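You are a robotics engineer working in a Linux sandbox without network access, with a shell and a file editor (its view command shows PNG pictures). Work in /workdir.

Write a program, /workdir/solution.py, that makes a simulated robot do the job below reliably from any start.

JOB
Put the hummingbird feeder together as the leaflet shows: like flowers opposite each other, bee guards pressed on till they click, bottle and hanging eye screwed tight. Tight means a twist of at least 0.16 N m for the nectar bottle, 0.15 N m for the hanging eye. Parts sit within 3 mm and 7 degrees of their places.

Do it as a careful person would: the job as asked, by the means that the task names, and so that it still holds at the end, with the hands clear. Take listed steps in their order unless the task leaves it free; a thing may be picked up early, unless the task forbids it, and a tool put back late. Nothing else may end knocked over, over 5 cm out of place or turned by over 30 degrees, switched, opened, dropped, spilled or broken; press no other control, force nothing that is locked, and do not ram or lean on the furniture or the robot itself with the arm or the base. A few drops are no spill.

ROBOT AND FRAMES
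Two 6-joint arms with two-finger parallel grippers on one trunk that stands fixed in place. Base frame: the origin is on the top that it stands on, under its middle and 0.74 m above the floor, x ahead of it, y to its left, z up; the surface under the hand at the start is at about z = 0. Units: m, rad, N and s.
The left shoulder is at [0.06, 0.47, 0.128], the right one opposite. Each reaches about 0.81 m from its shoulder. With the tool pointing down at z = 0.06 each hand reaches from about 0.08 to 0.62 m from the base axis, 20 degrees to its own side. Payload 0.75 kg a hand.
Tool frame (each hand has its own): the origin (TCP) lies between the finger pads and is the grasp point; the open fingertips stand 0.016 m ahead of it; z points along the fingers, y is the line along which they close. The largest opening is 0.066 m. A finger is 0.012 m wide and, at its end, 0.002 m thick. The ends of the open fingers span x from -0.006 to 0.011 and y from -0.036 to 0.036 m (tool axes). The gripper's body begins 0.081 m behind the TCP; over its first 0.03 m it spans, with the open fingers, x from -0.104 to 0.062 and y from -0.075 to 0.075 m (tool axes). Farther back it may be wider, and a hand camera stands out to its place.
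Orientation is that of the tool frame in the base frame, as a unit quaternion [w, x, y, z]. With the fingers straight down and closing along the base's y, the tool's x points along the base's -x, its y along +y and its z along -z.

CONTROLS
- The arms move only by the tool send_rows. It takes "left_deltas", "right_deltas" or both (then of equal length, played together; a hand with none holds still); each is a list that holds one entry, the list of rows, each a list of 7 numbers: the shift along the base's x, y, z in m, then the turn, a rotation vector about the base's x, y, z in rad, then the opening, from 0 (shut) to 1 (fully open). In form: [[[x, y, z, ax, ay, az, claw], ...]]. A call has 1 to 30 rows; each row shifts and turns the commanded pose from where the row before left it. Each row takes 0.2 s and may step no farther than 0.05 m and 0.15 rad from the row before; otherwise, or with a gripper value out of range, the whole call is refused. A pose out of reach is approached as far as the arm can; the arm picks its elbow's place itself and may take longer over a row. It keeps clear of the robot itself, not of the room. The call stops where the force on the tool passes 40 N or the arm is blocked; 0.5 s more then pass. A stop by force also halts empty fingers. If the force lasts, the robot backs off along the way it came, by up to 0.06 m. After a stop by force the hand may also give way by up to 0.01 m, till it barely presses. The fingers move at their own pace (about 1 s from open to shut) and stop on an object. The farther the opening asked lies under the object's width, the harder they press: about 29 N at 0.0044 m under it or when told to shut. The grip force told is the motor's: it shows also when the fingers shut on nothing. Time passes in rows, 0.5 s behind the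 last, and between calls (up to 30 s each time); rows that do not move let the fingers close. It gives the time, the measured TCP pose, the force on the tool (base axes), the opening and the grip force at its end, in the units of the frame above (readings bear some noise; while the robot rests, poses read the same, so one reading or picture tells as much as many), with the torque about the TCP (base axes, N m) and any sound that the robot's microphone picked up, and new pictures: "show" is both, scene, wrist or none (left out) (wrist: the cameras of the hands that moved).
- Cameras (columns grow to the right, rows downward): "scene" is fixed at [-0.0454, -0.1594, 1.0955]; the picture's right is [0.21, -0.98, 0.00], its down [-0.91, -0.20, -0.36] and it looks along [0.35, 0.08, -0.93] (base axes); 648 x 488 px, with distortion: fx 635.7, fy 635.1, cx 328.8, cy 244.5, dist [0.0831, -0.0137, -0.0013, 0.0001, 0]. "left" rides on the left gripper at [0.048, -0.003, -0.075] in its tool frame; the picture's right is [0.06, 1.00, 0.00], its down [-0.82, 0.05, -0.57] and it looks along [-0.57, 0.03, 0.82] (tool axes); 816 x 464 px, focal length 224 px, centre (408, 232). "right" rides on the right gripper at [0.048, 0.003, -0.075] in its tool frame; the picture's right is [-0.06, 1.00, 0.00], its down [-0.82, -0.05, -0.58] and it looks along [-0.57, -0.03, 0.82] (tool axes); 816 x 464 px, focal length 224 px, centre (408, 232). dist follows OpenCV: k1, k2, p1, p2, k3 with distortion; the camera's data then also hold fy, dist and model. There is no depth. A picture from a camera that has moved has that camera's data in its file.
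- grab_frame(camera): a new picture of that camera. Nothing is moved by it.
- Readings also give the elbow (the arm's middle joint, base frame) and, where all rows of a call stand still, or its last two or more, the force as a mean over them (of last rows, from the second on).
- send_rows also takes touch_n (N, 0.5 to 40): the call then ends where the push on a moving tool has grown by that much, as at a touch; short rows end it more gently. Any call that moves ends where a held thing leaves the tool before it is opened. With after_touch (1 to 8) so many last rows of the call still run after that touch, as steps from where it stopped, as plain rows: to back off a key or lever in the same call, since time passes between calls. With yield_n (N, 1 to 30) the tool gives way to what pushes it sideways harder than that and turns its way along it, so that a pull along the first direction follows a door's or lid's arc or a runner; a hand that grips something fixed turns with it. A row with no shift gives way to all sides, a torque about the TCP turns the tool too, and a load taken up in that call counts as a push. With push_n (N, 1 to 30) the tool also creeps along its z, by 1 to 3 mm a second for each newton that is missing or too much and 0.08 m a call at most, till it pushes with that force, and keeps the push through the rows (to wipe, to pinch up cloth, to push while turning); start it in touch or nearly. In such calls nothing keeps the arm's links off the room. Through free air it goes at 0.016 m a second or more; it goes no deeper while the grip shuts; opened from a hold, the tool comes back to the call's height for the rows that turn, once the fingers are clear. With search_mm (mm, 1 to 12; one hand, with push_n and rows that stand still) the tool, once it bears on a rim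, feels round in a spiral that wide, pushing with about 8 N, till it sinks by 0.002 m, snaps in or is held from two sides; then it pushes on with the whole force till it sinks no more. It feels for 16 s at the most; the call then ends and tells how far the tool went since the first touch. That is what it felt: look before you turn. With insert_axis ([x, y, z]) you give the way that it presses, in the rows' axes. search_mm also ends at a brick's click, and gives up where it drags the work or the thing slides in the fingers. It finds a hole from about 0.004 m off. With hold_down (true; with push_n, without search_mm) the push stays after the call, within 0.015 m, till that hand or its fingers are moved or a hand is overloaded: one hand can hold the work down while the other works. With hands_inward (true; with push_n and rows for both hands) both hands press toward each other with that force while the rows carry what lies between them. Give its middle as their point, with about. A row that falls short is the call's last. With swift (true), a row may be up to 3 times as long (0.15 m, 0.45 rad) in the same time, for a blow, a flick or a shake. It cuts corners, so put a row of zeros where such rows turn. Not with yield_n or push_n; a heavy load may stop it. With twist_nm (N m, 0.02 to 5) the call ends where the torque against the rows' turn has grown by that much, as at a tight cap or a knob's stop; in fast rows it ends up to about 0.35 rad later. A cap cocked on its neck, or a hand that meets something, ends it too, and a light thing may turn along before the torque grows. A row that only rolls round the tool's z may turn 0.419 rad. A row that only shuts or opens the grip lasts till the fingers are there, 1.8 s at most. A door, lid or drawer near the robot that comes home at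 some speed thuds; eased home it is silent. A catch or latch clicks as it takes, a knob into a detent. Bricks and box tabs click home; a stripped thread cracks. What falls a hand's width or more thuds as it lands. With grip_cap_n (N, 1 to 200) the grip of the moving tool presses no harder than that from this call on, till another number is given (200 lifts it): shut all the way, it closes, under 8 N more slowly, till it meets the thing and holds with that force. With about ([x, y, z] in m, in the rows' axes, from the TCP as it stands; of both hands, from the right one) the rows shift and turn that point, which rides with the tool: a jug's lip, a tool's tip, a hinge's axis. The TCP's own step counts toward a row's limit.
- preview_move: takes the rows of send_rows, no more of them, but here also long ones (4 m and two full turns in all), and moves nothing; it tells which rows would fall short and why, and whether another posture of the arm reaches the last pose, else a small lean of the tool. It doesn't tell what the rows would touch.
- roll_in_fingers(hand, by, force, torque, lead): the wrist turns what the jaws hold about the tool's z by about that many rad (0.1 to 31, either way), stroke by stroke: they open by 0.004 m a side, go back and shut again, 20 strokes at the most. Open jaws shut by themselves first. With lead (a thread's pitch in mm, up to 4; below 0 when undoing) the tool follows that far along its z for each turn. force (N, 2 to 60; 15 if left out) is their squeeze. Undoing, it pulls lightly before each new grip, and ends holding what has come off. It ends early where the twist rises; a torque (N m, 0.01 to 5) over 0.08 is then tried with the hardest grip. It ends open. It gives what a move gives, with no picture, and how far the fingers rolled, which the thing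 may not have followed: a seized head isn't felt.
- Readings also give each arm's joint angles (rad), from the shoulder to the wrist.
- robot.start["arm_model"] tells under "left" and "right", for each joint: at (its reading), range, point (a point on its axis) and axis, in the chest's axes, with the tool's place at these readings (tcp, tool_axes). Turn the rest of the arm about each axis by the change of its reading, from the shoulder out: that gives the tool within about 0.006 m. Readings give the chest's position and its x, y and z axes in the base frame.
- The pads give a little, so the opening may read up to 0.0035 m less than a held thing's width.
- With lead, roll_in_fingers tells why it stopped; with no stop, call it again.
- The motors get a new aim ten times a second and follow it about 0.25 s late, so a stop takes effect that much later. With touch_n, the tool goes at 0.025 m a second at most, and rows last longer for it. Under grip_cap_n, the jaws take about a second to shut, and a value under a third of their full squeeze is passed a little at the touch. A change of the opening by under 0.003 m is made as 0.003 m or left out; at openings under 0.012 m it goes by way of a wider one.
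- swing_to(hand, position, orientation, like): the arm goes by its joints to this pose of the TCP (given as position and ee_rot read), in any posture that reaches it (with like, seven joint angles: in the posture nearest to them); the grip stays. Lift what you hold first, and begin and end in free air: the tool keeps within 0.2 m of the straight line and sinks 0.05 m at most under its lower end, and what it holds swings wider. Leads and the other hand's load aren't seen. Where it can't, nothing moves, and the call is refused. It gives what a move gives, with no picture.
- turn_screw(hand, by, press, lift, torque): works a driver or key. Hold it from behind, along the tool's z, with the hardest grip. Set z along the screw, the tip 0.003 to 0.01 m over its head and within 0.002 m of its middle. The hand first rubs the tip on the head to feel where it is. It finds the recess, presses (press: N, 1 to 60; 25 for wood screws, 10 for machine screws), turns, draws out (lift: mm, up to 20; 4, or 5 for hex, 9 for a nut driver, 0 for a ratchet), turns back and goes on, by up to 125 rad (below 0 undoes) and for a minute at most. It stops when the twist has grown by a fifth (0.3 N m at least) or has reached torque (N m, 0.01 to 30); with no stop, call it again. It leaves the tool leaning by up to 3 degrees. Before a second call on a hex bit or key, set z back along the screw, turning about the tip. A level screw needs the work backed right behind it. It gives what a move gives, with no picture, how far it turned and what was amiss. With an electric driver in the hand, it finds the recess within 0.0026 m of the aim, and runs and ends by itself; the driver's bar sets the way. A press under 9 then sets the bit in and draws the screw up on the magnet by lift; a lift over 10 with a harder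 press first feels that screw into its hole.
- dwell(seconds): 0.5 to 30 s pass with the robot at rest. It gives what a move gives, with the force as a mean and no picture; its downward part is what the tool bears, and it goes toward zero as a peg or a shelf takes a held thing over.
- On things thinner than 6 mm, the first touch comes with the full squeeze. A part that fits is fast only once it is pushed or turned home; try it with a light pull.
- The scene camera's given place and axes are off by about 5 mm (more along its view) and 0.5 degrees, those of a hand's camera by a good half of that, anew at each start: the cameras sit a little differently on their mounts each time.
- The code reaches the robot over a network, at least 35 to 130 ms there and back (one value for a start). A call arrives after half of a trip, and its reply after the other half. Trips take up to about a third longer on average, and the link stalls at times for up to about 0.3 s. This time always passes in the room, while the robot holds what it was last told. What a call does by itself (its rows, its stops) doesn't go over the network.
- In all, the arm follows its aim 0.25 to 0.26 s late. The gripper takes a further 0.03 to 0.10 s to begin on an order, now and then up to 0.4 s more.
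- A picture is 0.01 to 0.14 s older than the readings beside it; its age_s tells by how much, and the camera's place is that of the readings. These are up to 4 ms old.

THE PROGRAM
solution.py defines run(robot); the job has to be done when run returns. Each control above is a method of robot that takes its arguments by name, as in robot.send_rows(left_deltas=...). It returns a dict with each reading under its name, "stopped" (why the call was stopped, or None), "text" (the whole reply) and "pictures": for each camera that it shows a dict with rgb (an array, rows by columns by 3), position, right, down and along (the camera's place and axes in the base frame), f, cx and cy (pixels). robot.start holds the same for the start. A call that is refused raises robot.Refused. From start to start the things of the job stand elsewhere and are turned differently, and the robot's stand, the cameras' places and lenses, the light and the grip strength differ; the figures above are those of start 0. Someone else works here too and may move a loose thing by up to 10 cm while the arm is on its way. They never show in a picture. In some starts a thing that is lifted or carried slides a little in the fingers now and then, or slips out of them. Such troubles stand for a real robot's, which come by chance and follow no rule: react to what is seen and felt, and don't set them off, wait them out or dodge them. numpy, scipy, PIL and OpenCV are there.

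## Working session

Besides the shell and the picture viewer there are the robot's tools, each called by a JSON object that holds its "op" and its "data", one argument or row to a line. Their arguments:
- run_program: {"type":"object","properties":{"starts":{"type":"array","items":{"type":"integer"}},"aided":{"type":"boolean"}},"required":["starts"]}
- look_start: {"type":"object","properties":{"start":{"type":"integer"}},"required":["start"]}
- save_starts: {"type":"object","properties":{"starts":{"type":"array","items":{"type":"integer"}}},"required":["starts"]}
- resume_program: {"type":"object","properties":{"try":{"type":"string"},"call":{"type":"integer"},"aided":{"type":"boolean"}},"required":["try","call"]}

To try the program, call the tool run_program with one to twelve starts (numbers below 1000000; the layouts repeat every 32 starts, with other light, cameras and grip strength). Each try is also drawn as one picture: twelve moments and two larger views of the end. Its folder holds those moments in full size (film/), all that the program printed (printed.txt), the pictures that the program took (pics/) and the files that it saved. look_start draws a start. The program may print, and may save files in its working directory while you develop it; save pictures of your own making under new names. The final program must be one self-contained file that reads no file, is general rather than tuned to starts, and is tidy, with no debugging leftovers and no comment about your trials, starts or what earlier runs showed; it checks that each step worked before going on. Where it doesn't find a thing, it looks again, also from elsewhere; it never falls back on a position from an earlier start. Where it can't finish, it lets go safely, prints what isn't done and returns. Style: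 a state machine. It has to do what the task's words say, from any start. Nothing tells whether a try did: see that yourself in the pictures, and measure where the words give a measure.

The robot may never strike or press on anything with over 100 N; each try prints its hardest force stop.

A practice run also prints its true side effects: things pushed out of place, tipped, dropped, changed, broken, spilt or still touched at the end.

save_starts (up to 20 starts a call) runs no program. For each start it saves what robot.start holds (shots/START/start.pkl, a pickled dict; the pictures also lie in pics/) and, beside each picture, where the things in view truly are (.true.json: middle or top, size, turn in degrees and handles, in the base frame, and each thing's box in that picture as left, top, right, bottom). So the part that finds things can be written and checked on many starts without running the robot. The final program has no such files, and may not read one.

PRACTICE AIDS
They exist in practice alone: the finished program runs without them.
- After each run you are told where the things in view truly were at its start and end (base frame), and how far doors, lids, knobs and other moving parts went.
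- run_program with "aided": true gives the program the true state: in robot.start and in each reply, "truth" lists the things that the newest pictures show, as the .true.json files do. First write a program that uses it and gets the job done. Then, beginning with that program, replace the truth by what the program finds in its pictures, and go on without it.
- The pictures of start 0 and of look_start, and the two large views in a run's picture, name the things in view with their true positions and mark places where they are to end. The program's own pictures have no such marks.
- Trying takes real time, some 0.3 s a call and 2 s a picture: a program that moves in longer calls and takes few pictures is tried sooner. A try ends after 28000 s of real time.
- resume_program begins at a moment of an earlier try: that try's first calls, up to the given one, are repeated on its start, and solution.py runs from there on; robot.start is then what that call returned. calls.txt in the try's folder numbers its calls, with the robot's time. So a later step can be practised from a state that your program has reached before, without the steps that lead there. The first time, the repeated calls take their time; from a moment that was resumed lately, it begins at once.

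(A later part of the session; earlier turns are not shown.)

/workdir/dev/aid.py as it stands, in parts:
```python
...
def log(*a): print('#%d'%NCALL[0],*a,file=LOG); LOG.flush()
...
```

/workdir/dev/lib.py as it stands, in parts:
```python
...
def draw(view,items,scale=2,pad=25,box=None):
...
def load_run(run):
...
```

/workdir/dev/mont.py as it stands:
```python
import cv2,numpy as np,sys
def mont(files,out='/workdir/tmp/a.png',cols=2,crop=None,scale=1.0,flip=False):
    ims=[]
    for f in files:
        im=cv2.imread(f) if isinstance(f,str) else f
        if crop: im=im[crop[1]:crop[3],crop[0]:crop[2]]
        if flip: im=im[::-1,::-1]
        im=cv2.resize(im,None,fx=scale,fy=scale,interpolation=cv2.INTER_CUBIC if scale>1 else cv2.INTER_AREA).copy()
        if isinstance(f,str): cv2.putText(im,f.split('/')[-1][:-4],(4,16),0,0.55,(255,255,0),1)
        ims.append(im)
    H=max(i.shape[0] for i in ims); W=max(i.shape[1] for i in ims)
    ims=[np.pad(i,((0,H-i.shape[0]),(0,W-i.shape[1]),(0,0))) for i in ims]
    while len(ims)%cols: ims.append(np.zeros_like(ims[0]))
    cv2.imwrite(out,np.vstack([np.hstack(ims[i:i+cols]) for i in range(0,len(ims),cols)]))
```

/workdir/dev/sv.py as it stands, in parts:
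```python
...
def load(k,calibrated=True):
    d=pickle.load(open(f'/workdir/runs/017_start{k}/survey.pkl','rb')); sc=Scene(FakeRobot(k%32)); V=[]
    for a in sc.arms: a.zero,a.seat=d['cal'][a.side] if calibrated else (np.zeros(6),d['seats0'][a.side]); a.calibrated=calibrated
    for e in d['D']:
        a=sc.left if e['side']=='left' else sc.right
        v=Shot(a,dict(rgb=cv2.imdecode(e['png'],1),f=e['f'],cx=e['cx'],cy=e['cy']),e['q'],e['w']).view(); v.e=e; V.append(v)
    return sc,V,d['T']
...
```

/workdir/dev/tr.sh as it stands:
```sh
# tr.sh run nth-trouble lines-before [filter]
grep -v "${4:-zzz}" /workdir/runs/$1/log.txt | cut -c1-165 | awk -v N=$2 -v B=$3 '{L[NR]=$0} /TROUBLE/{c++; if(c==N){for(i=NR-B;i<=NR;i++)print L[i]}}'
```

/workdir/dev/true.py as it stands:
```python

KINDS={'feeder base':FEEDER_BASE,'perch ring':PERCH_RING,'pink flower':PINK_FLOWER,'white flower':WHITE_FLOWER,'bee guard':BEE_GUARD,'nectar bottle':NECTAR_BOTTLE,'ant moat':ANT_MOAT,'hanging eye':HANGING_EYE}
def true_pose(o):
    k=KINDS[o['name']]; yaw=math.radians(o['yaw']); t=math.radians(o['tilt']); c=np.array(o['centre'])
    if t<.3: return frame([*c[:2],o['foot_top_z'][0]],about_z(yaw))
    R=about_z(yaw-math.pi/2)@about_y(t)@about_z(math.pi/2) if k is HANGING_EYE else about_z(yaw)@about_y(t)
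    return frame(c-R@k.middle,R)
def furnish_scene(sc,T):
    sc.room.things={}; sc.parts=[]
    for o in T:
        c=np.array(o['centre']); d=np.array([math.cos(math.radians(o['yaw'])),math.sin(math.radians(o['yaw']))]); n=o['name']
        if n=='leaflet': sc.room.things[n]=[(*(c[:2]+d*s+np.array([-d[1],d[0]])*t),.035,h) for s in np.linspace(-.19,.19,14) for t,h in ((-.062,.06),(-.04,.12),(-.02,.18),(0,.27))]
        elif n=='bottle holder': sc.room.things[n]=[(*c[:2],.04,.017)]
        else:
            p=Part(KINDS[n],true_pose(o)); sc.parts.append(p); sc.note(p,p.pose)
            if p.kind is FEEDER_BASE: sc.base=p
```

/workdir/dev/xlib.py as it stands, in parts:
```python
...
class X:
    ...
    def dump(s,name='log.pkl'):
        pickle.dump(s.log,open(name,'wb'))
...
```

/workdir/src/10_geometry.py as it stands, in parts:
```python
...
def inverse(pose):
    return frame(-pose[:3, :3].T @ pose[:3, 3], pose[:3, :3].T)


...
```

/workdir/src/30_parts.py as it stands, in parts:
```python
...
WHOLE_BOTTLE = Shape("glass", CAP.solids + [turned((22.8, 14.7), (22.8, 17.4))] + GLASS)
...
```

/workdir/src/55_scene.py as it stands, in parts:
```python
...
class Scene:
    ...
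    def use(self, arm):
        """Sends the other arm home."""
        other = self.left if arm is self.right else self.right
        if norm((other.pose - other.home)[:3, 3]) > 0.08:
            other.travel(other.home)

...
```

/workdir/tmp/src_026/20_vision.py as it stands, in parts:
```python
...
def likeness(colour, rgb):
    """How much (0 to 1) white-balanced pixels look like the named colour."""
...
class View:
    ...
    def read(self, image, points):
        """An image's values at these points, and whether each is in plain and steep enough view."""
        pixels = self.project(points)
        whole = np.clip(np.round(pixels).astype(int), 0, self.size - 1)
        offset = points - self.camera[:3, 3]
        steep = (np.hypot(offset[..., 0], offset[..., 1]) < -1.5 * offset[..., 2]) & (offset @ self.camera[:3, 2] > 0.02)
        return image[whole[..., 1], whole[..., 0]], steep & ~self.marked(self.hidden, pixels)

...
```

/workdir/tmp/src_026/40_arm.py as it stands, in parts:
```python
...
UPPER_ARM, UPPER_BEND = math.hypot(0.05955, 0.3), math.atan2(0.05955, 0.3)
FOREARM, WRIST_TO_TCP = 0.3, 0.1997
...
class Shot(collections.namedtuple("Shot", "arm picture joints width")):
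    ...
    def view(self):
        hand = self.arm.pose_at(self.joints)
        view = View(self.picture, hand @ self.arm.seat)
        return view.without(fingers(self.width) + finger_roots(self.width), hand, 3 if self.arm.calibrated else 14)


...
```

```bash
cd /workdir/dev; cat > ld.py <<'E'
from lib import *
import matplotlib; matplotlib.use('Agg')
E
python3 -c "import matplotlib" 2>&1 | tail -1; cat > ld.py <<'E'
from lib import *
D=[]
for ri,run in enumerate(sorted(r.split('/')[-1] for r in glob.glob('/workdir/runs/02[67]_start*'))):
    R=[r for r in pickle.load(open(f'/workdir/runs/{run}/rec.pkl','rb'))['REC'] if r['side']=='right']
    for a,b in zip(R,R[1:]):
        if b['free'] and not b['adrift'] and not a['adrift']:
            D.append(np.r_[ri,b['q'],b['aim']-b['q'],b['q']-a['q'],b['lead'].ravel()])
D=np.array(D); np.save('/workdir/tmp/ld.npy',D); q,lag,dq=D[:,1:7],D[:,7:13]*1000,D[:,13:19]
el=UPPER_ARM*np.sin(q[:,1]+UPPER_BEND); wr=FOREARM*np.sin(q[:,1]+q[:,2]); tl=np.sin(q[:,1]+q[:,2]+q[:,4])
for j,x,bins in((1,el+wr+.1*tl,np.arange(.15,.66,.07)),(2,wr+.1*tl,np.arange(.1,.41,.05)),(4,tl,[-1,-.5,-.1,.1,.5,1]),(0,el+wr,[.1,.3,.45,.6])):
    print('joint',j)
    for lo,hi in zip(bins,bins[1:]):
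        m=(x>lo)&(x<hi); print('  %.2f'%lo,*[(int((m&s).sum()),np.percentile(lag[m&s,j],[10,30,50,70,90]).round().astype(int).tolist()) for s in (dq[:,j]<-.02,dq[:,j]>.02) if (m&s).sum()>5])
E
python3 ld.py
```

```text
ModuleNotFoundError: No module named 'matplotlib'
joint 1
  0.15 (255, [-29, -24, -22, -18, -13]) (84, [-3, 0, 3, 5, 12])
  0.22 (321, [-34, -30, -27, -24, -3]) (131, [-4, 1, 4, 7, 13])
  0.29 (304, [-40, -36, -33, -30, -11]) (174, [-7, -2, 0, 2, 7])
  0.36 (485, [-45, -41, -38, -34, -14]) (352, [-10, -4, -2, 1, 5])
  0.43 (239, [-51, -45, -43, -40, -35]) (346, [-10, -5, -2, 1, 6])
  0.50 (29, [-54, -51, -48, -46, -43]) (215, [-14, -7, -4, 0, 4])
  0.57 (10, [-67, -63, -58, -55, -48]) (66, [-24, -15, -8, -2, 2])
joint 2
  0.10 (16, [-7, 0, 4, 8, 12])
  0.15 (18, [-25, -18, -14, -8, 6]) (41, [-4, 3, 6, 8, 14])
  0.20 (188, [-20, -15, -12, -9, -5]) (234, [-3, 1, 3, 6, 11])
  0.25 (1263, [-27, -19, -13, -7, 4]) (973, [-4, 1, 5, 8, 14])
  0.30 (246, [-29, -19, -13, -4, 10]) (307, [-4, 1, 4, 6, 11])
  0.35
joint 4
  -1.00 (28, [-15, -8, -5, -1, 2]) (40, [-13, -2, 4, 8, 14])
  -0.50 (69, [-17, -9, -6, -2, 2]) (140, [-7, 1, 5, 9, 15])
  -0.10 (1419, [-14, -9, -6, -3, 1]) (1437, [-9, -2, 3, 6, 12])
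  0.10 (136, [-16, -11, -8, -6, -2]) (67, [-12, -4, 0, 7, 10])
  0.50 (8, [-15, -13, -11, -9, -7])
joint 0
  0.10 (259, [-13, -8, -5, -2, 2]) (264, [-3, 1, 5, 7, 12])
  0.30 (329, [-9, -5, -3, -1, 1]) (507, [-3, 2, 4, 6, 9])
  0.45 (187, [-6, -4, -3, -1, 1]) (285, [-1, 2, 3, 4, 6])
```

```bash
cd /workdir; bash dev/tr.sh 027_start27 1 14 bear | cut -c1-140; python3 - <<'E'
import numpy as np
D=np.load('/workdir/tmp/ld.npy'); import math
q,lag,dq=D[:,1:7],D[:,7:13]*1000,D[:,13:19]
x=math.hypot(.05955,.3)*np.sin(q[:,1]+math.atan2(.05955,.3))+.3*np.sin(q[:,1]+q[:,2])+.2*np.sin(q[:,1]+q[:,2]+q[:,4])
for nm,s in(('up',dq[:,1]<-.02),('down',dq[:,1]>.02)):
    w=s.copy()
    for _ in range(4):
        p=np.polyfit(x[w]-.4,lag[w,1],1); r=lag[:,1]-np.polyval(p,x-.4); w=s&(abs(r)<10)
    print(nm,p.round(1),r[w].std().round(1),[int(round(np.median(r[s&(D[:,0]==k)]))) for k in range(24)])
E
```

```text
#281      fit glass 0.27/146 [ 2.9 12.5  0.2] [ 0.  -0.1 -9.7]
#281      fit glass 0.22/145 [-7.4 16.1 -0.1] [  0.   -0.  -17.4]
#281      fit glass 0.23/181 [16.5 -2.4 -1.2] [0.1 0.2 1.3]
#281      fit glass 0.21/178 [22.8  5.7  0.1] [-0.  -0.  -6.7]
#281      fit glass 0.31/137 [-7.5 -7.5  0.2] [ 0.   0.  -9.3]
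#281      fit glass 0.15/160 [  5.7 -15.7   0.2] [ 0.  -0.  -9.6]
#281   seen [480.4 -93.3] T(464 -89 z-9 yaw64 tilt91)
#283      fit glass 0.26/238 [-0.6 -1.6 -0.6] [0.  0.1 1.7]
#283      fit glass 0.12/234 [ 4.1  4.  -0.6] [-0.  -0.   4.8]
#283      fit glass 0.18/139 [ 8.2 -2.9  0.2] [0.  0.  6.6]
#283      fit glass 0.23/186 [-1.3 13.9  1.3] [  0.   -0.2 -13.2]
#283      fit glass 0.25/234 [14.4 -7.9 -1.9] [0.1 0.2 0.9]
#283      fit glass 0.17/116 [ -1.  -25.2  -0.1] [ 0.  0. 12.]
#283      fit glass 0.20/177 [ -2.3 -13.6  -0.3] [-0.  -0.  -9.4]
#283 TROUBLE the bottle is not where it was
up [-80.9 -38.9] 4.5 [1, 2, 3, -3, 1, 1, -3, 5, 2, 2, 4, 3, -1, -1, 1, 5, 5, 0, -2, -3, -1, 1, 1, 9]
down [-20.9  -0.9] 4.5 [2, 1, -1, -4, -4, 0, -2, 4, 1, 4, 1, 3, -1, -2, -3, 1, 2, -1, -3, -3, -2, 1, 0, 7]
```

```bash
cd /workdir/dev; grep -B3 -m1 "#281" ../runs/027_start27/log.txt | cut -c1-150; grep "#281\|#283" ../runs/027_start27/log.txt | sed -n '1p' | cut -c1-150; cat > lb.py <<'E'
from lib import *
sc,d,shot=load_run('027_start27'); ims=[]
for n in(281,283):
    F=[f for f in d['FITS'] if f[0]==n]; v=shot(n).view()
    ims.append(draw(v,[(WHOLE_BOTTLE,F[0][3])],2,box=(210,0,600,300)))
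    ims.append(cv2.resize((np.dstack([likeness('glass',v.rgb)]*3)*255).astype(np.uint8)[0:300,210:600],None,fx=2,fy=2))
mont(ims,cols=2)
E
python3 lb.py
```

```text
#276     bear 20 [ 156.2 -102.9   76.4] roll -2.36 lag 0.003 [ 1.7  4.5 24.1] 0.0 0.0
#277     bear 0 [ 156.3 -102.8   76.5] roll -2.36 lag 0.003 [-1.9 -2.6 -3. ] 0.01 0.0
#278 TAKE bottle right score 6.4 [464.6 -87.8] -> [ 226.3 -224.7   29. ] tilts 30 30
#281      fit glass 0.41/175 [15.  -7.1 -0.6] [0.  0.1 1.5]
#281      fit glass 0.41/175 [15.  -7.1 -0.6] [0.  0.1 1.5]
```

View /workdir/tmp/a.png

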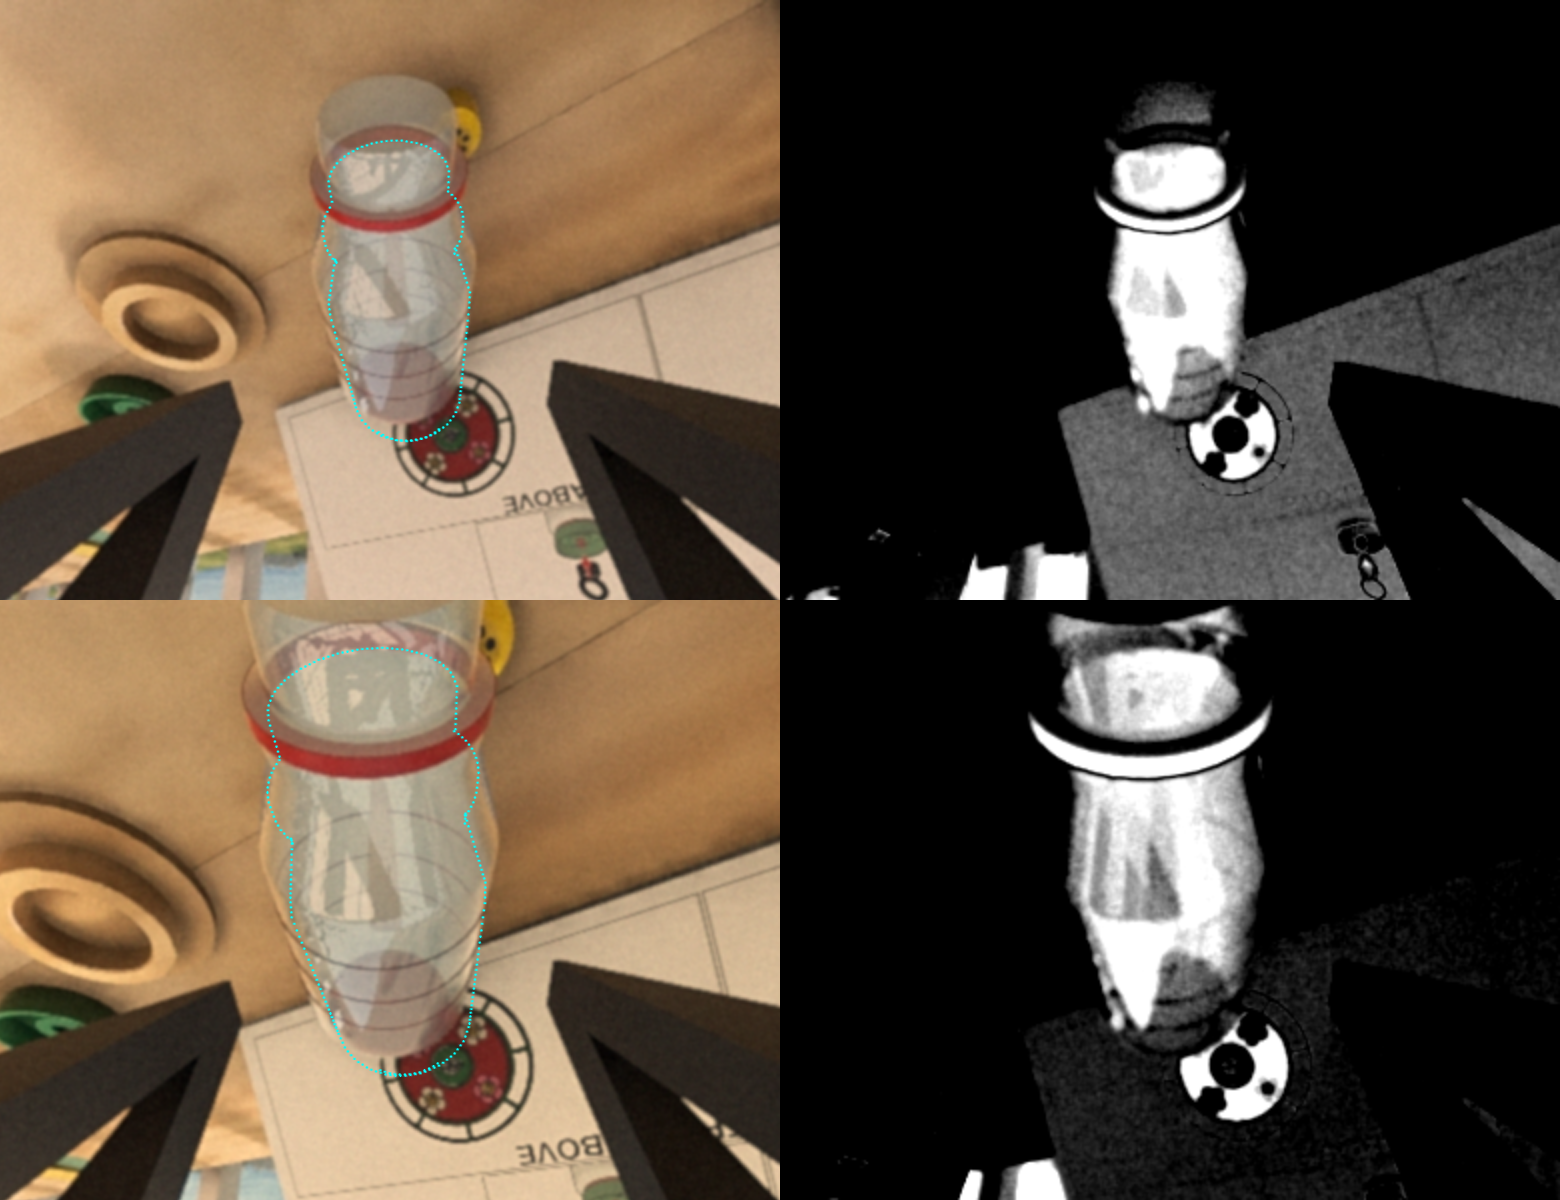

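```bash
cd /workdir/dev; cat > lb2.py <<'E'
from lib import *
import re
out=[]
for run in sorted(r.split('/')[-1] for r in glob.glob('/workdir/runs/02[4-7]_start*')):
    L=open(f'/workdir/runs/{run}/log.txt').read().split('\n'); sc,d,shot=load_run(run); F=d['FITS']; on=False; n=lambda l:int(l.split()[0][1:])
    for l in L:
        if 'TAKE' in l: on='bottle' in l; ns=[]; tl=l
        if on and 'fit glass' in l and n(l) not in ns: ns.append(n(l))
        if on and (' held ' in l or 'TROUBLE' in l or 'SURPRISE' in l):
            on=False
            if ns:
                for m in ns:
                    f=next(f for f in F if f[0]==m); s=shot(m); out.append(dict(run=run,n=m,inhand=' held ' in l and m==ns[-1],first=m==ns[0],view=s.view(),guess=f[2],pose=f[3],ag=f[4],truth=[o for o in d['SHOTS'][m]['truth'] if o['name']=='nectar bottle']))
                if '-v' in sys.argv: print(run[:3]+'_'+run[9:],tl.split('tilts')[1],*['%.2f(%.0f %.0f)'%(o['ag'],*(inverse(o['guess'])@o['pose'])[[2,1],3]*1000) for o in out[-len(ns):]],l.split(' w ')[0].split(None,1)[1][:30])
for o in out:
    v=o.pop('view'); o.update(rgb=v.rgb.astype(np.float16),hidden=v.hidden,camera=v.camera,focal=v.focal,middle=v.middle,size=v.size)
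pickle.dump(out,open('/workdir/tmp/lb.pkl','wb'))
E
python3 lb2.py -v | sed 's/  */ /g'
```

```text
024_1 25 65 0.55(-0 2) 0.53(-0 -1) TROUBLE the right arm was stop
024_1 25 65 0.49(-2 -2) 0.62(-0 -0) TROUBLE the right arm was stop
024_1 15 75 0.77(-0 -1) 0.67(-0 0) TROUBLE the right arm was stop
024_1 10 80 0.71(-0 -2) 0.65(-0 0) TROUBLE the right arm was stop
024_1 25 65 0.52(-1 -2) 0.56(-1 -1) TROUBLE the right arm was stop
024_1 25 65 0.55(-1 -0) 0.58(-1 -1) TROUBLE the right arm was stop
024_1 25 65 0.58(-1 2) 0.54(-0 -0) TROUBLE the right arm was stop
024_11 35 55 0.54(-1 -3) 0.49(0 0) 0.31(0 -0) held [ 0. -0.1 -1.5]
024_12 40 50 0.77(-1 -0) 0.75(-1 -0) 0.63(2 0) held [ 0.5 -0.3 -3.6]
024_14 45 45 0.77(2 3) 0.73(-0 -1) 0.68(1 -0) held [ 0.5 -0.1 -2.9]
024_2 45 45 0.46(-2 -0) 0.39(-4 1) 0.36(-1 -1) 0.34(2 1) held [ 0.4 0.1 -0.4]
024_4 35 55 0.70(-2 0) 0.56(3 0) 0.58(-1 0) 0.45(0 0) held [ 0.5 -0.3 -0.3]
024_5 45 45 0.67(0 -2) 0.68(-0 1) 0.61(0 0) held [-1.4 0.5 -0.1]
024_6 40 50 0.69(-1 0) 0.57(-0 0) 0.61(1 -1) held [-0.3 -0.6 -0.7]
024_8 30 60 0.63(-2 -0) 0.52(-1 0) 0.37(-1 0) held [ 0.9 -1. -0.1]
025_15 35 55 0.78(-1 1) 0.76(1 -0) 0.60(-0 -0) held [ 1.5 -0.1 -1.8]
025_16 15 75 0.65(0 1) 0.69(-0 0) 0.65(0 1) held [ 0.3 -1. -2.7]
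025_18 20 70 0.45(-2 5) 0.46(-0 -1) 0.59(-0 1) held [ 0.1 -1. -0.5]
025_19 45 45 0.44(-0 1) 0.46(0 -0) 0.60(1 -0) held [ 0.1 0.2 -2.6]
025_2 0 90 0.60(0 2) 0.69(0 0) 0.56(-2 -0) held [ 2.7 -0.2 2. ]
025_20 30 30 0.65(-1 -1) 0.64(0 1) 0.64(1 -0) held [-3. 0.1 1.8]
025_20 35 55 0.65(-1 2) 0.60(-0 -1) 0.54(0 0) held [-0.4 0.1 0.4]
025_21 40 50 0.74(-1 -2) 0.65(-1 0) 0.55(3 -0) held [-1.8 -0.4 -1.5]
025_23 30 60 0.74(1 1) 0.73(0 -0) 0.46(1 -1) held [-0.4 -0.6 0.2]
025_9 30 60 0.85(-0 0) 0.87(1 0) 0.68(-1 -1) held [-0.2 -1. -0.5]
026_0 45 45 0.43(-0 1) 0.45(0 -0) 0.58(-0 -1) held [ 0.3 -1.4 -0.3]
026_1 40 40 0.68(5 2) 0.56(-3 -0) 0.61(0 -0) 0.24(-2 -0) held [ 0.1 -0.1 -1.2]
026_1 45 45 0.63(-0 -2) 0.63(0 -0) 0.58(0 -0) held [ 0.8 0.2 -2.1]
026_20 30 30 0.65(-0 -1) 0.65(-1 1) 0.64(2 -0) held [-3.1 -0.2 3.5]
026_20 40 50 0.64(0 1) 0.64(-1 -1) 0.60(2 -0) held [-0.4 -0.1 -3.4]
026_24 5 95 0.77(2 5) TROUBLE the right arm cannot r
026_24 30 30 0.83(-1 3) 0.79(-0 -0) 0.51(1 -1) held [-2. 0.7 0.2]
026_24 40 50 0.50(0 2) 0.58(-0 -0) 0.50(0 0) held [ 0.2 -0.6 -0.4]
026_25 45 45 0.69(1 -3) 0.74(-5 -1) 0.76(1 0) 0.19(3 -0) held [-16.1 0.4 14.3]
026_26 20 20 0.87(0 -1) 0.84(-0 0) 0.76(1 -0) held [-1. 0.2 -2.3]
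026_26 45 45 0.73(-1 -0) 0.76(-1 0) 0.64(1 1) held [-1.9 1.1 -1. ]
026_29 20 20 0.69(0 -1) 0.64(1 -1) 0.44(-2 0) held [-2.2 0.1 -3.1]
026_29 45 45 0.61(1 0) 0.63(-1 -1) 0.65(1 -0) held [-0. -0.4 -2.4]
026_30 5 85 0.78(-5 0) 0.79(0 0) 0.50(0 0) held [-1.6 0.2 2.7]
026_31 25 65 0.79(2 -0) 0.72(1 0) 0.48(1 -1) held [-2.2 -0.4 0.8]
026_7 45 45 0.65(1 -6) 0.54(-3 3) 0.62(1 -1) 0.54(-1 0) held [ 1.3 -0.1 0.8]
027_1 40 40 0.61(4 1) 0.62(-3 -1) 0.60(1 1) 0.23(-3 -1) held [ 0.1 -0.2 -1.2]
027_1 45 45 0.66(-0 -1) 0.59(-0 1) 0.59(0 -0) held [ 0.3 -0.5 -0.2]
027_13 40 40 0.52(-0 1) 0.53(-4 0) 0.57(1 0) 0.40(2 -0) held [-2.4 0.1 -2. ]
027_17 45 45 0.52(-2 0) 0.53(1 -1) 0.60(1 0) held [-0. 0.1 0.7]
027_20 30 30 0.66(-1 -1) 0.65(-0 1) 0.66(1 -0) held [-2.9 -0.5 0.6]
027_20 35 55 0.66(-1 2) 0.49(0 -1) 0.54(-0 1) held [0.3 0.8 2.3]
027_22 30 60 0.71(-3 1) 0.62(2 0) 0.67(1 0) 0.56(-0 -0) held [-2.2 -0.2 -0.3]
027_26 20 20 0.86(0 -0) 0.83(-0 -0) 0.77(1 0) held [-0.6 0.5 -1.7]
027_26 45 45 0.75(-1 -0) 0.75(-0 -0) 0.65(1 1) held [-1.4 0.7 -0.2]
027_27 30 30 0.41(17 0) 0.26(0 -2) TROUBLE the bottle is not wher
027_28 20 70 0.83(0 -3) 0.75(0 -0) 0.57(-0 0) held [-3. 0.6 -1. ]
027_31 20 70 0.81(1 0) 0.73(1 0) 0.46(1 0) held [-2.5 0.1 0.2]
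027_7 45 45 0.69(3 -4) 0.51(-2 1) 0.59(-0 1) 0.50(-1 -1) held [ 1.7 -0.6 1.3]
```

```bash
cd /workdir; wc -l src/*.py; cat src/40_arm.py
```

```text
    98 src/10_geometry.py
   221 src/20_vision.py
    70 src/30_parts.py
   115 src/32_kinds.py
    49 src/35_room.py
   310 src/40_arm.py
   213 src/45_finding.py
    97 src/50_calibration.py
   230 src/55_scene.py
   291 src/60_handling.py
   336 src/70_mounting.py
    96 src/80_machine.py
  2126 total


# -------------------------------------------------------------------- arms

UPPER_ARM, UPPER_BEND = math.hypot(0.05955, 0.3), math.atan2(0.05955, 0.3)
FOREARM, WRIST_TO_TCP = 0.3, 0.1997
STIFFNESS = np.array([43.0, 265.0, 227.0, 10.0, 37.0, 10.4])
WRIST = np.vstack([circle(0.04, z, count=6) for z in (-0.17, -0.23)])
UNDER_FOREARM = np.array([[0.035, y, -z] for y in (-0.035, 0.035) for z in np.arange(0.05, 0.26, 0.04)])
SHOULDER = np.eye(6)[1]


class Trouble(Exception):
    """A step did not come out as it should."""


class Surprise(Exception):
    """A part has been seen to lie otherwise than a move was planned for."""


class Arm:
    """One arm: kinematics, the commanded joints, and moves that allow for the joints' friction."""

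    def __init__(self, link, room, side):
        self.link, self.room, self.side = link, room, side
        self.load = np.zeros((0, 3))
        model = link.reply["arm_model"][side]
        self.sense = math.copysign(1.0, model["axis"][0][2])
        self.shoulder = np.array(model["point"][1]) + link.reply["chest position"]
        self.limits = np.delete(np.array(model["range"]), 2, axis=0) + [0.11, -0.11]
        self.home = frame([0.25, math.copysign(0.42, self.shoulder[1]), 0.25], hand_axes(0.0))
        self.zero, self.calibrated = np.zeros(6), False
        picture = link.reply["pictures"][side]
        axes = Rotation.from_matrix(np.array([picture["right"], picture["down"], picture["along"]]).T).as_matrix()
        self.seat = inverse(self.read_pose) @ frame(picture["position"], axes)
        self.aim, self.adrift = self.joints, True
        self.opening = FULL_OPENING
        self.lead = np.array([[-3, -29, -16, -4, -14, -4], [3, 11, 2, 4, -2, 4]]) / 1000

    def reading(self, name):
        return np.array(self.link.reply[f"{self.side}_{name}"])

    @property
    def read_pose(self):
        w, x, y, z = self.reading("ee_rot")
        return frame(self.reading("position"), Rotation.from_quat([x, y, z, w]).as_matrix())

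    @property
    def joints(self):
        rough = np.delete(self.reading("joint angles"), 2)
        fine = self.backward(self.read_pose, rough)
        return fine if fine is not None and np.abs(fine - rough).max() < 0.02 else rough

    @property
    def pose(self):
        return self.pose_at(self.joints)

    @property
    def width(self):
        return float(self.reading("gripper_width"))

    def distance(self, place):
        return norm(place[:2] - self.shoulder[:2])

    def pose_at(self, q):
        return self.forward(q + self.zero)

    def joints_for(self, pose):
        q = self.backward(pose)
        return None if q is None else q - self.zero

    def forward(self, q):
        upper, fore = q[1] + UPPER_BEND, q[1] + q[2]
        waist = about_z(self.sense * q[0])
        wrist = self.shoulder + waist @ [UPPER_ARM * math.sin(upper) + FOREARM * math.sin(fore), 0,
                                         UPPER_ARM * math.cos(upper) + FOREARM * math.cos(fore)]
        axes = waist @ about_y(fore) @ about_z(self.sense * q[3]) @ about_y(q[4]) @ about_z(self.sense * q[5])
        return frame(wrist + WRIST_TO_TCP * axes[:, 2], axes)

    def backward(self, pose, near=None):
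        """The joints for a pose, limits aside; the wrist is bent the way that it is in near."""
        wrist = pose[:3, 3] - WRIST_TO_TCP * pose[:3, 2] - self.shoulder
        span = norm(wrist)
        if not 0.05 < span < UPPER_ARM + FOREARM - 0.001:
            return None
        waist, slope = heading(wrist), math.atan2(norm(wrist[:2]), wrist[2])
        upper = slope - math.acos((UPPER_ARM ** 2 + span ** 2 - FOREARM ** 2) / (2 * UPPER_ARM * span))
        fore = slope + math.acos((FOREARM ** 2 + span ** 2 - UPPER_ARM ** 2) / (2 * FOREARM * span))
        rest = (about_z(waist) @ about_y(fore)).T @ pose[:3, :3]
        way = -1 if near is not None and near[4] < 0 else 1
        return np.array([self.sense * waist, upper - UPPER_BEND, fore - upper + UPPER_BEND,
                         self.sense * math.atan2(way * rest[1, 2], way * rest[0, 2]),
                         way * math.acos(min(1.0, max(-1.0, rest[2, 2]))),
                         self.sense * math.atan2(way * rest[2, 1], -way * rest[2, 0])])

    def ease(self, pose):
        """How far (rad) a pose is from the joints' ends and from a straight elbow or wrist."""
        q = self.joints_for(pose)
        return -1.0 if q is None else self.ease_of(q)

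    def ease_of(self, q):
        return min((q - self.limits[:, 0]).min(), (self.limits[:, 1] - q).min(),
                   q[2] - 0.4, q[4] - 0.2, 2.85 - q[2])

    def solve(self, pose):
        q = self.joints_for(pose)
        if q is None or (q < self.limits[:, 0]).any() or (q > self.limits[:, 1]).any():
            raise Trouble(f"the {self.side} arm cannot reach {pose[:3, 3].round(3)}")
        return q

    def row(self, start, end):
        a, b = self.forward(start), self.forward(end)
        return [*map(float, b[:3, 3] - a[:3, 3]), *map(float, turn_of(b[:3, :3] @ a[:3, :3].T)),
                self.opening / FULL_OPENING]

    def send(self, aims, free=True, **options):
        """Plays the commanded joints in order; gives why it stopped, or None."""
        for first in range(0, len(aims), 30):
            part, before = aims[first:first + 30], self.joints
            rows = [self.row(a, b) for a, b in zip([self.aim] + part, part)]
            reply = self.link.call("send_rows", **{f"{self.side}_deltas": [rows]}, **options)
            stopped = reply["stopped"] or ("out of reach" if "out of reach" in reply["text"] else None)
            if stopped or "push_n" in options:
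                self.aim, self.adrift = self.joints, True
                return stopped
            self.aim = part[-1]
        if free and len(part) > 1:
            last = part[-1] - part[-2]
            for j in np.flatnonzero((np.abs(last) > 0.0015) & (np.abs(self.joints - before) > 0.008) | (np.abs(last) > 0.02)):
                self.learn_lead(j, last[j], 0.6)
        return None

    def learn_lead(self, joint, way, gain):
        """Notes how far the command runs ahead of a joint that has just moved this way."""
        miss = np.clip(self.aim[joint] - self.joints[joint] - self.lead[int(way > 0), joint], -0.02, 0.02)
        self.lead[int(way > 0), joint] += gain * miss
        self.lead[int(way <= 0), joint] += 0.4 * gain * miss

    def led(self, goal, way):
        return goal + np.where(way > 0, self.lead[1], self.lead[0])

    def anchor(self):
        """After a stop the commanded pose is only roughly known; a swing to where the hand is makes it known again."""
        if self.adrift:
            aim, self.adrift = self.joints + self.lead.mean(axis=0), False
            pose = self.forward(aim)
            x, y, z, w = Rotation.from_matrix(pose[:3, :3]).as_quat().tolist()
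            with contextlib.suppress(Trouble):
                self.link.call("swing_to", hand=self.side, position=pose[:3, 3].tolist(), orientation=[w, x, y, z],
                               like=np.insert(aim, 2, 0.0).tolist())
                self.aim = aim

    def steps(self, start, end, step):
        for count in range(1, 200):
            path = [start + (end - start) * k / count for k in range(count + 1)]
            rows = [self.row(a, b) for a, b in zip(path, path[1:])]
            if (np.abs(end - start).max() / count < 0.14
                    and all(norm(r[:3]) <= step and norm(r[3:6]) <= 0.14 for r in rows)):
                return path[1:]

    def body(self, pose):
        """Points on the hand without its fingers, on the wrist and under the forearm."""
        q = self.backward(pose)
        forearm = frame(pose[:3, 3] - WRIST_TO_TCP * pose[:3, 2], None if q is None else about_z(self.sense * q[0]) @ about_y(q[1] + q[2]))
        return np.vstack([carry(pose, np.vstack([BODY, WRIST])), carry(forearm, UNDER_FOREARM)])

    def outline(self, pose):
        """Points on the arm, its fingers and its load."""
        return np.vstack([self.body(pose), carry(pose, np.vstack(mirrored(FINGER, self.opening) + [self.load]))])

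    def detours(self, start, goal):
        """Lists of joint waypoints between two postures, the more direct ones first."""
        def lifted(q, height, homeward):
            pose = self.pose_at(q)
            result = self.joints_for(shifted(pose, UP * height + homeward * unit((self.home - pose)[:3, 3] * [1, 1, 0])))
            return q - [0, 2 * height, 0, 0, 0, 0] if result is None or self.ease_of(result) < 0 else result

        yield []
        for detour in [(0.03, 0), (0.06, 0), (0.1, 0), (0.04, 0.06), (0.15, 0), (0.08, 0.12), (0.22, 0), (0.16, 0.16)]:
            first, last = lifted(start, *detour), lifted(goal, *detour)
            yield from ([first], [last], [first, last])
        chance = np.random.default_rng(0)
        for _ in range(150):
            first, last = (lifted(end, chance.uniform(0.02, 0.12), 0.0) for end in (start, goal))
            via = first + chance.uniform() * (last - first) + chance.normal(0, [0.25, 0.3, 0.3, 0, 0.2, 0.5]) - [0, 0.25, 0, 0, 0, 0]
            if self.ease_of(via) > 0:
                yield [first, via, last]

    def route(self, goal):
        """Joint waypoints to the goal that keep clear of things, as direct as may be."""
        def gap(q):
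            return self.room.gap(self.outline(self.pose_at(q)))

        start = self.joints
        ends, best = (gap(start), gap(goal)), (-1.0, [goal])
        for vias in self.detours(start, goal):
            path = [start] + vias + [goal]
            samples = np.vstack([np.linspace(a, b, 3 + int(np.abs(b - a).max() / 0.06)) for a, b in zip(path, path[1:])])
            slack = min(gap(q) - min(0.03, *(end - 0.002 + 0.05 * norm(q - at) for end, at in zip(ends, (start, goal))))
                        for q in samples)
            if slack >= 0:
                return path[1:]
            best = max(best, (slack, path[1:]), key=lambda option: option[0])
        if best[0] < -0.02:
            raise Trouble(f"the {self.side} arm has no free way")
        return best[1]

    def through(self, waypoints, step=0.04):
        aims = [self.aim]
        for q in waypoints:
            aims += self.steps(aims[-1], q, step)
        return aims[1:]

    def must(self, aims, **options):
        stopped = self.send(aims, **options)
        if stopped:
            raise Trouble(f"the {self.side} arm was stopped: {stopped}")

    def travel(self, pose):
        """Goes through free air to the pose."""
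        self.anchor()
        *vias, goal = self.route(self.solve(pose))
        self.must(self.through(vias + [self.led(goal, goal - (vias[-1] if vias else self.joints))]))

    def line(self, pose, step):
        """The commanded joints for a straight way from here to the pose."""
        start, now = self.pose, self.joints
        shift, twist = pose[:3, 3] - start[:3, 3], turn_of(pose[:3, :3] @ start[:3, :3].T)
        count = 1 + int(max(norm(shift) / step, norm(twist) / 0.1))
        path = [now] + [self.solve(frame(start[:3, 3] + shift * k / count, turn(twist * k / count) @ start[:3, :3]))
                        for k in range(1, count + 1)]
        moving, slack = np.ptp(path, axis=0) > 0.002, now + self.lead.mean(axis=0)
        aims = [self.led(now, path[1] - now)] + [self.led(b, b - a) for a, b in zip(path, path[1:])]
        return self.through([np.where(moving, aim, slack) for aim in aims])

    def glide(self, pose, step=0.006):
        self.must(self.line(pose, step))

    def drops(self, q):
        """How far the tool sinks for each joint's turn (m per rad)."""
        return np.array([(self.forward(q) - self.forward(q + 1e-6 * step))[2, 3] / 1e-6 for step in np.eye(6)])

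    def descend(self, pose, step, slack=0.001, give=0.007):
        """Goes straight down to the pose; where the tool is held up, the command ends about give beyond it."""
        self.must(self.line(pose, step), free=False)
        for extra in np.arange(0.0, give, 0.002):
            if not slack < self.pose[2, 3] - pose[2, 3] < give - extra:
                break
            nudge = SHOULDER * 0.001 / self.drops(self.joints)[1]
            self.must([self.aim + nudge, self.aim + 2 * nudge], free=False)

    def settle(self, pose, within=0.0007, tries=6, back=UP * 0.012, point=(0, 0, 0)):
        """Backs off and comes up to the pose again, each joint from the same side, till a point in the hand lands there."""
        goal = self.solve(pose)
        run = goal - self.solve(shifted(pose, back))
        way = np.where(run < -0.001, -1.0, 1.0)
        run = way * np.maximum(np.abs(run), 0.012)
        for attempt in range(tries):
            aims = [self.led(goal - run, -way)] * 2 + [self.led(goal - run * k / 5, way) for k in range(5, -1, -1)]
            self.must(self.through(aims), free=False)
            for j in range(6):
                self.learn_lead(j, way[j], 0.5 if attempt else 0.9)
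            miss = carry(self.pose, point) - carry(pose, point)
            along = miss @ unit(back)
            if norm(miss - along * unit(back)) < within and abs(along) < 0.002:
                break

    def bearing(self, q, push):
        """The command that leaves the joints at q while the tool presses down with this force."""
        aim = q + self.lead.mean(axis=0) + push * self.drops(q) / STIFFNESS
        return aim + SHOULDER * (self.lead[1] - self.lead[0]) / 2 * (push > 0)

    def bear(self, q, push, **options):
        return self.send(self.through([self.bearing(q, push)]), free=False, **options)

    def grip(self, opening, force=None):
        self.opening = min(max(opening, 0.0), FULL_OPENING)
        self.must([self.aim], **({"grip_cap_n": force} if force else {}))

    def shoot(self):
        picture = self.link.call("grab_frame", camera=self.side)["pictures"][self.side]
        return Shot(self, picture, self.joints, self.width)

    def look(self):
        return self.shoot().view()


class Shot(collections.namedtuple("Shot", "arm picture joints width")):
    """A picture with the readings that place it once the arm is calibrated."""

    def view(self):
        hand = self.arm.pose_at(self.joints)
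        view = View(self.picture, hand @ self.arm.seat)
        return view.without(fingers(self.width) + finger_roots(self.width), hand, 3 if self.arm.calibrated else 14)


class Link:
    """Keeps the robot's newest readings, and counts the clicks that it hears."""

    def __init__(self, robot):
        self.robot, self.reply, self.clicks = robot, dict(robot.start), 0

    def call(self, name, **arguments):
        try:
            reply = getattr(self.robot, name)(**arguments)
        except self.robot.Refused as refusal:
            raise Trouble(f"{name} was refused: {refusal}") from refusal
        self.reply.update(reply)
        self.clicks += any(line.startswith("heard") and ("snap" in line or "click" in line) for line in reply["text"].splitlines())
        return reply
```

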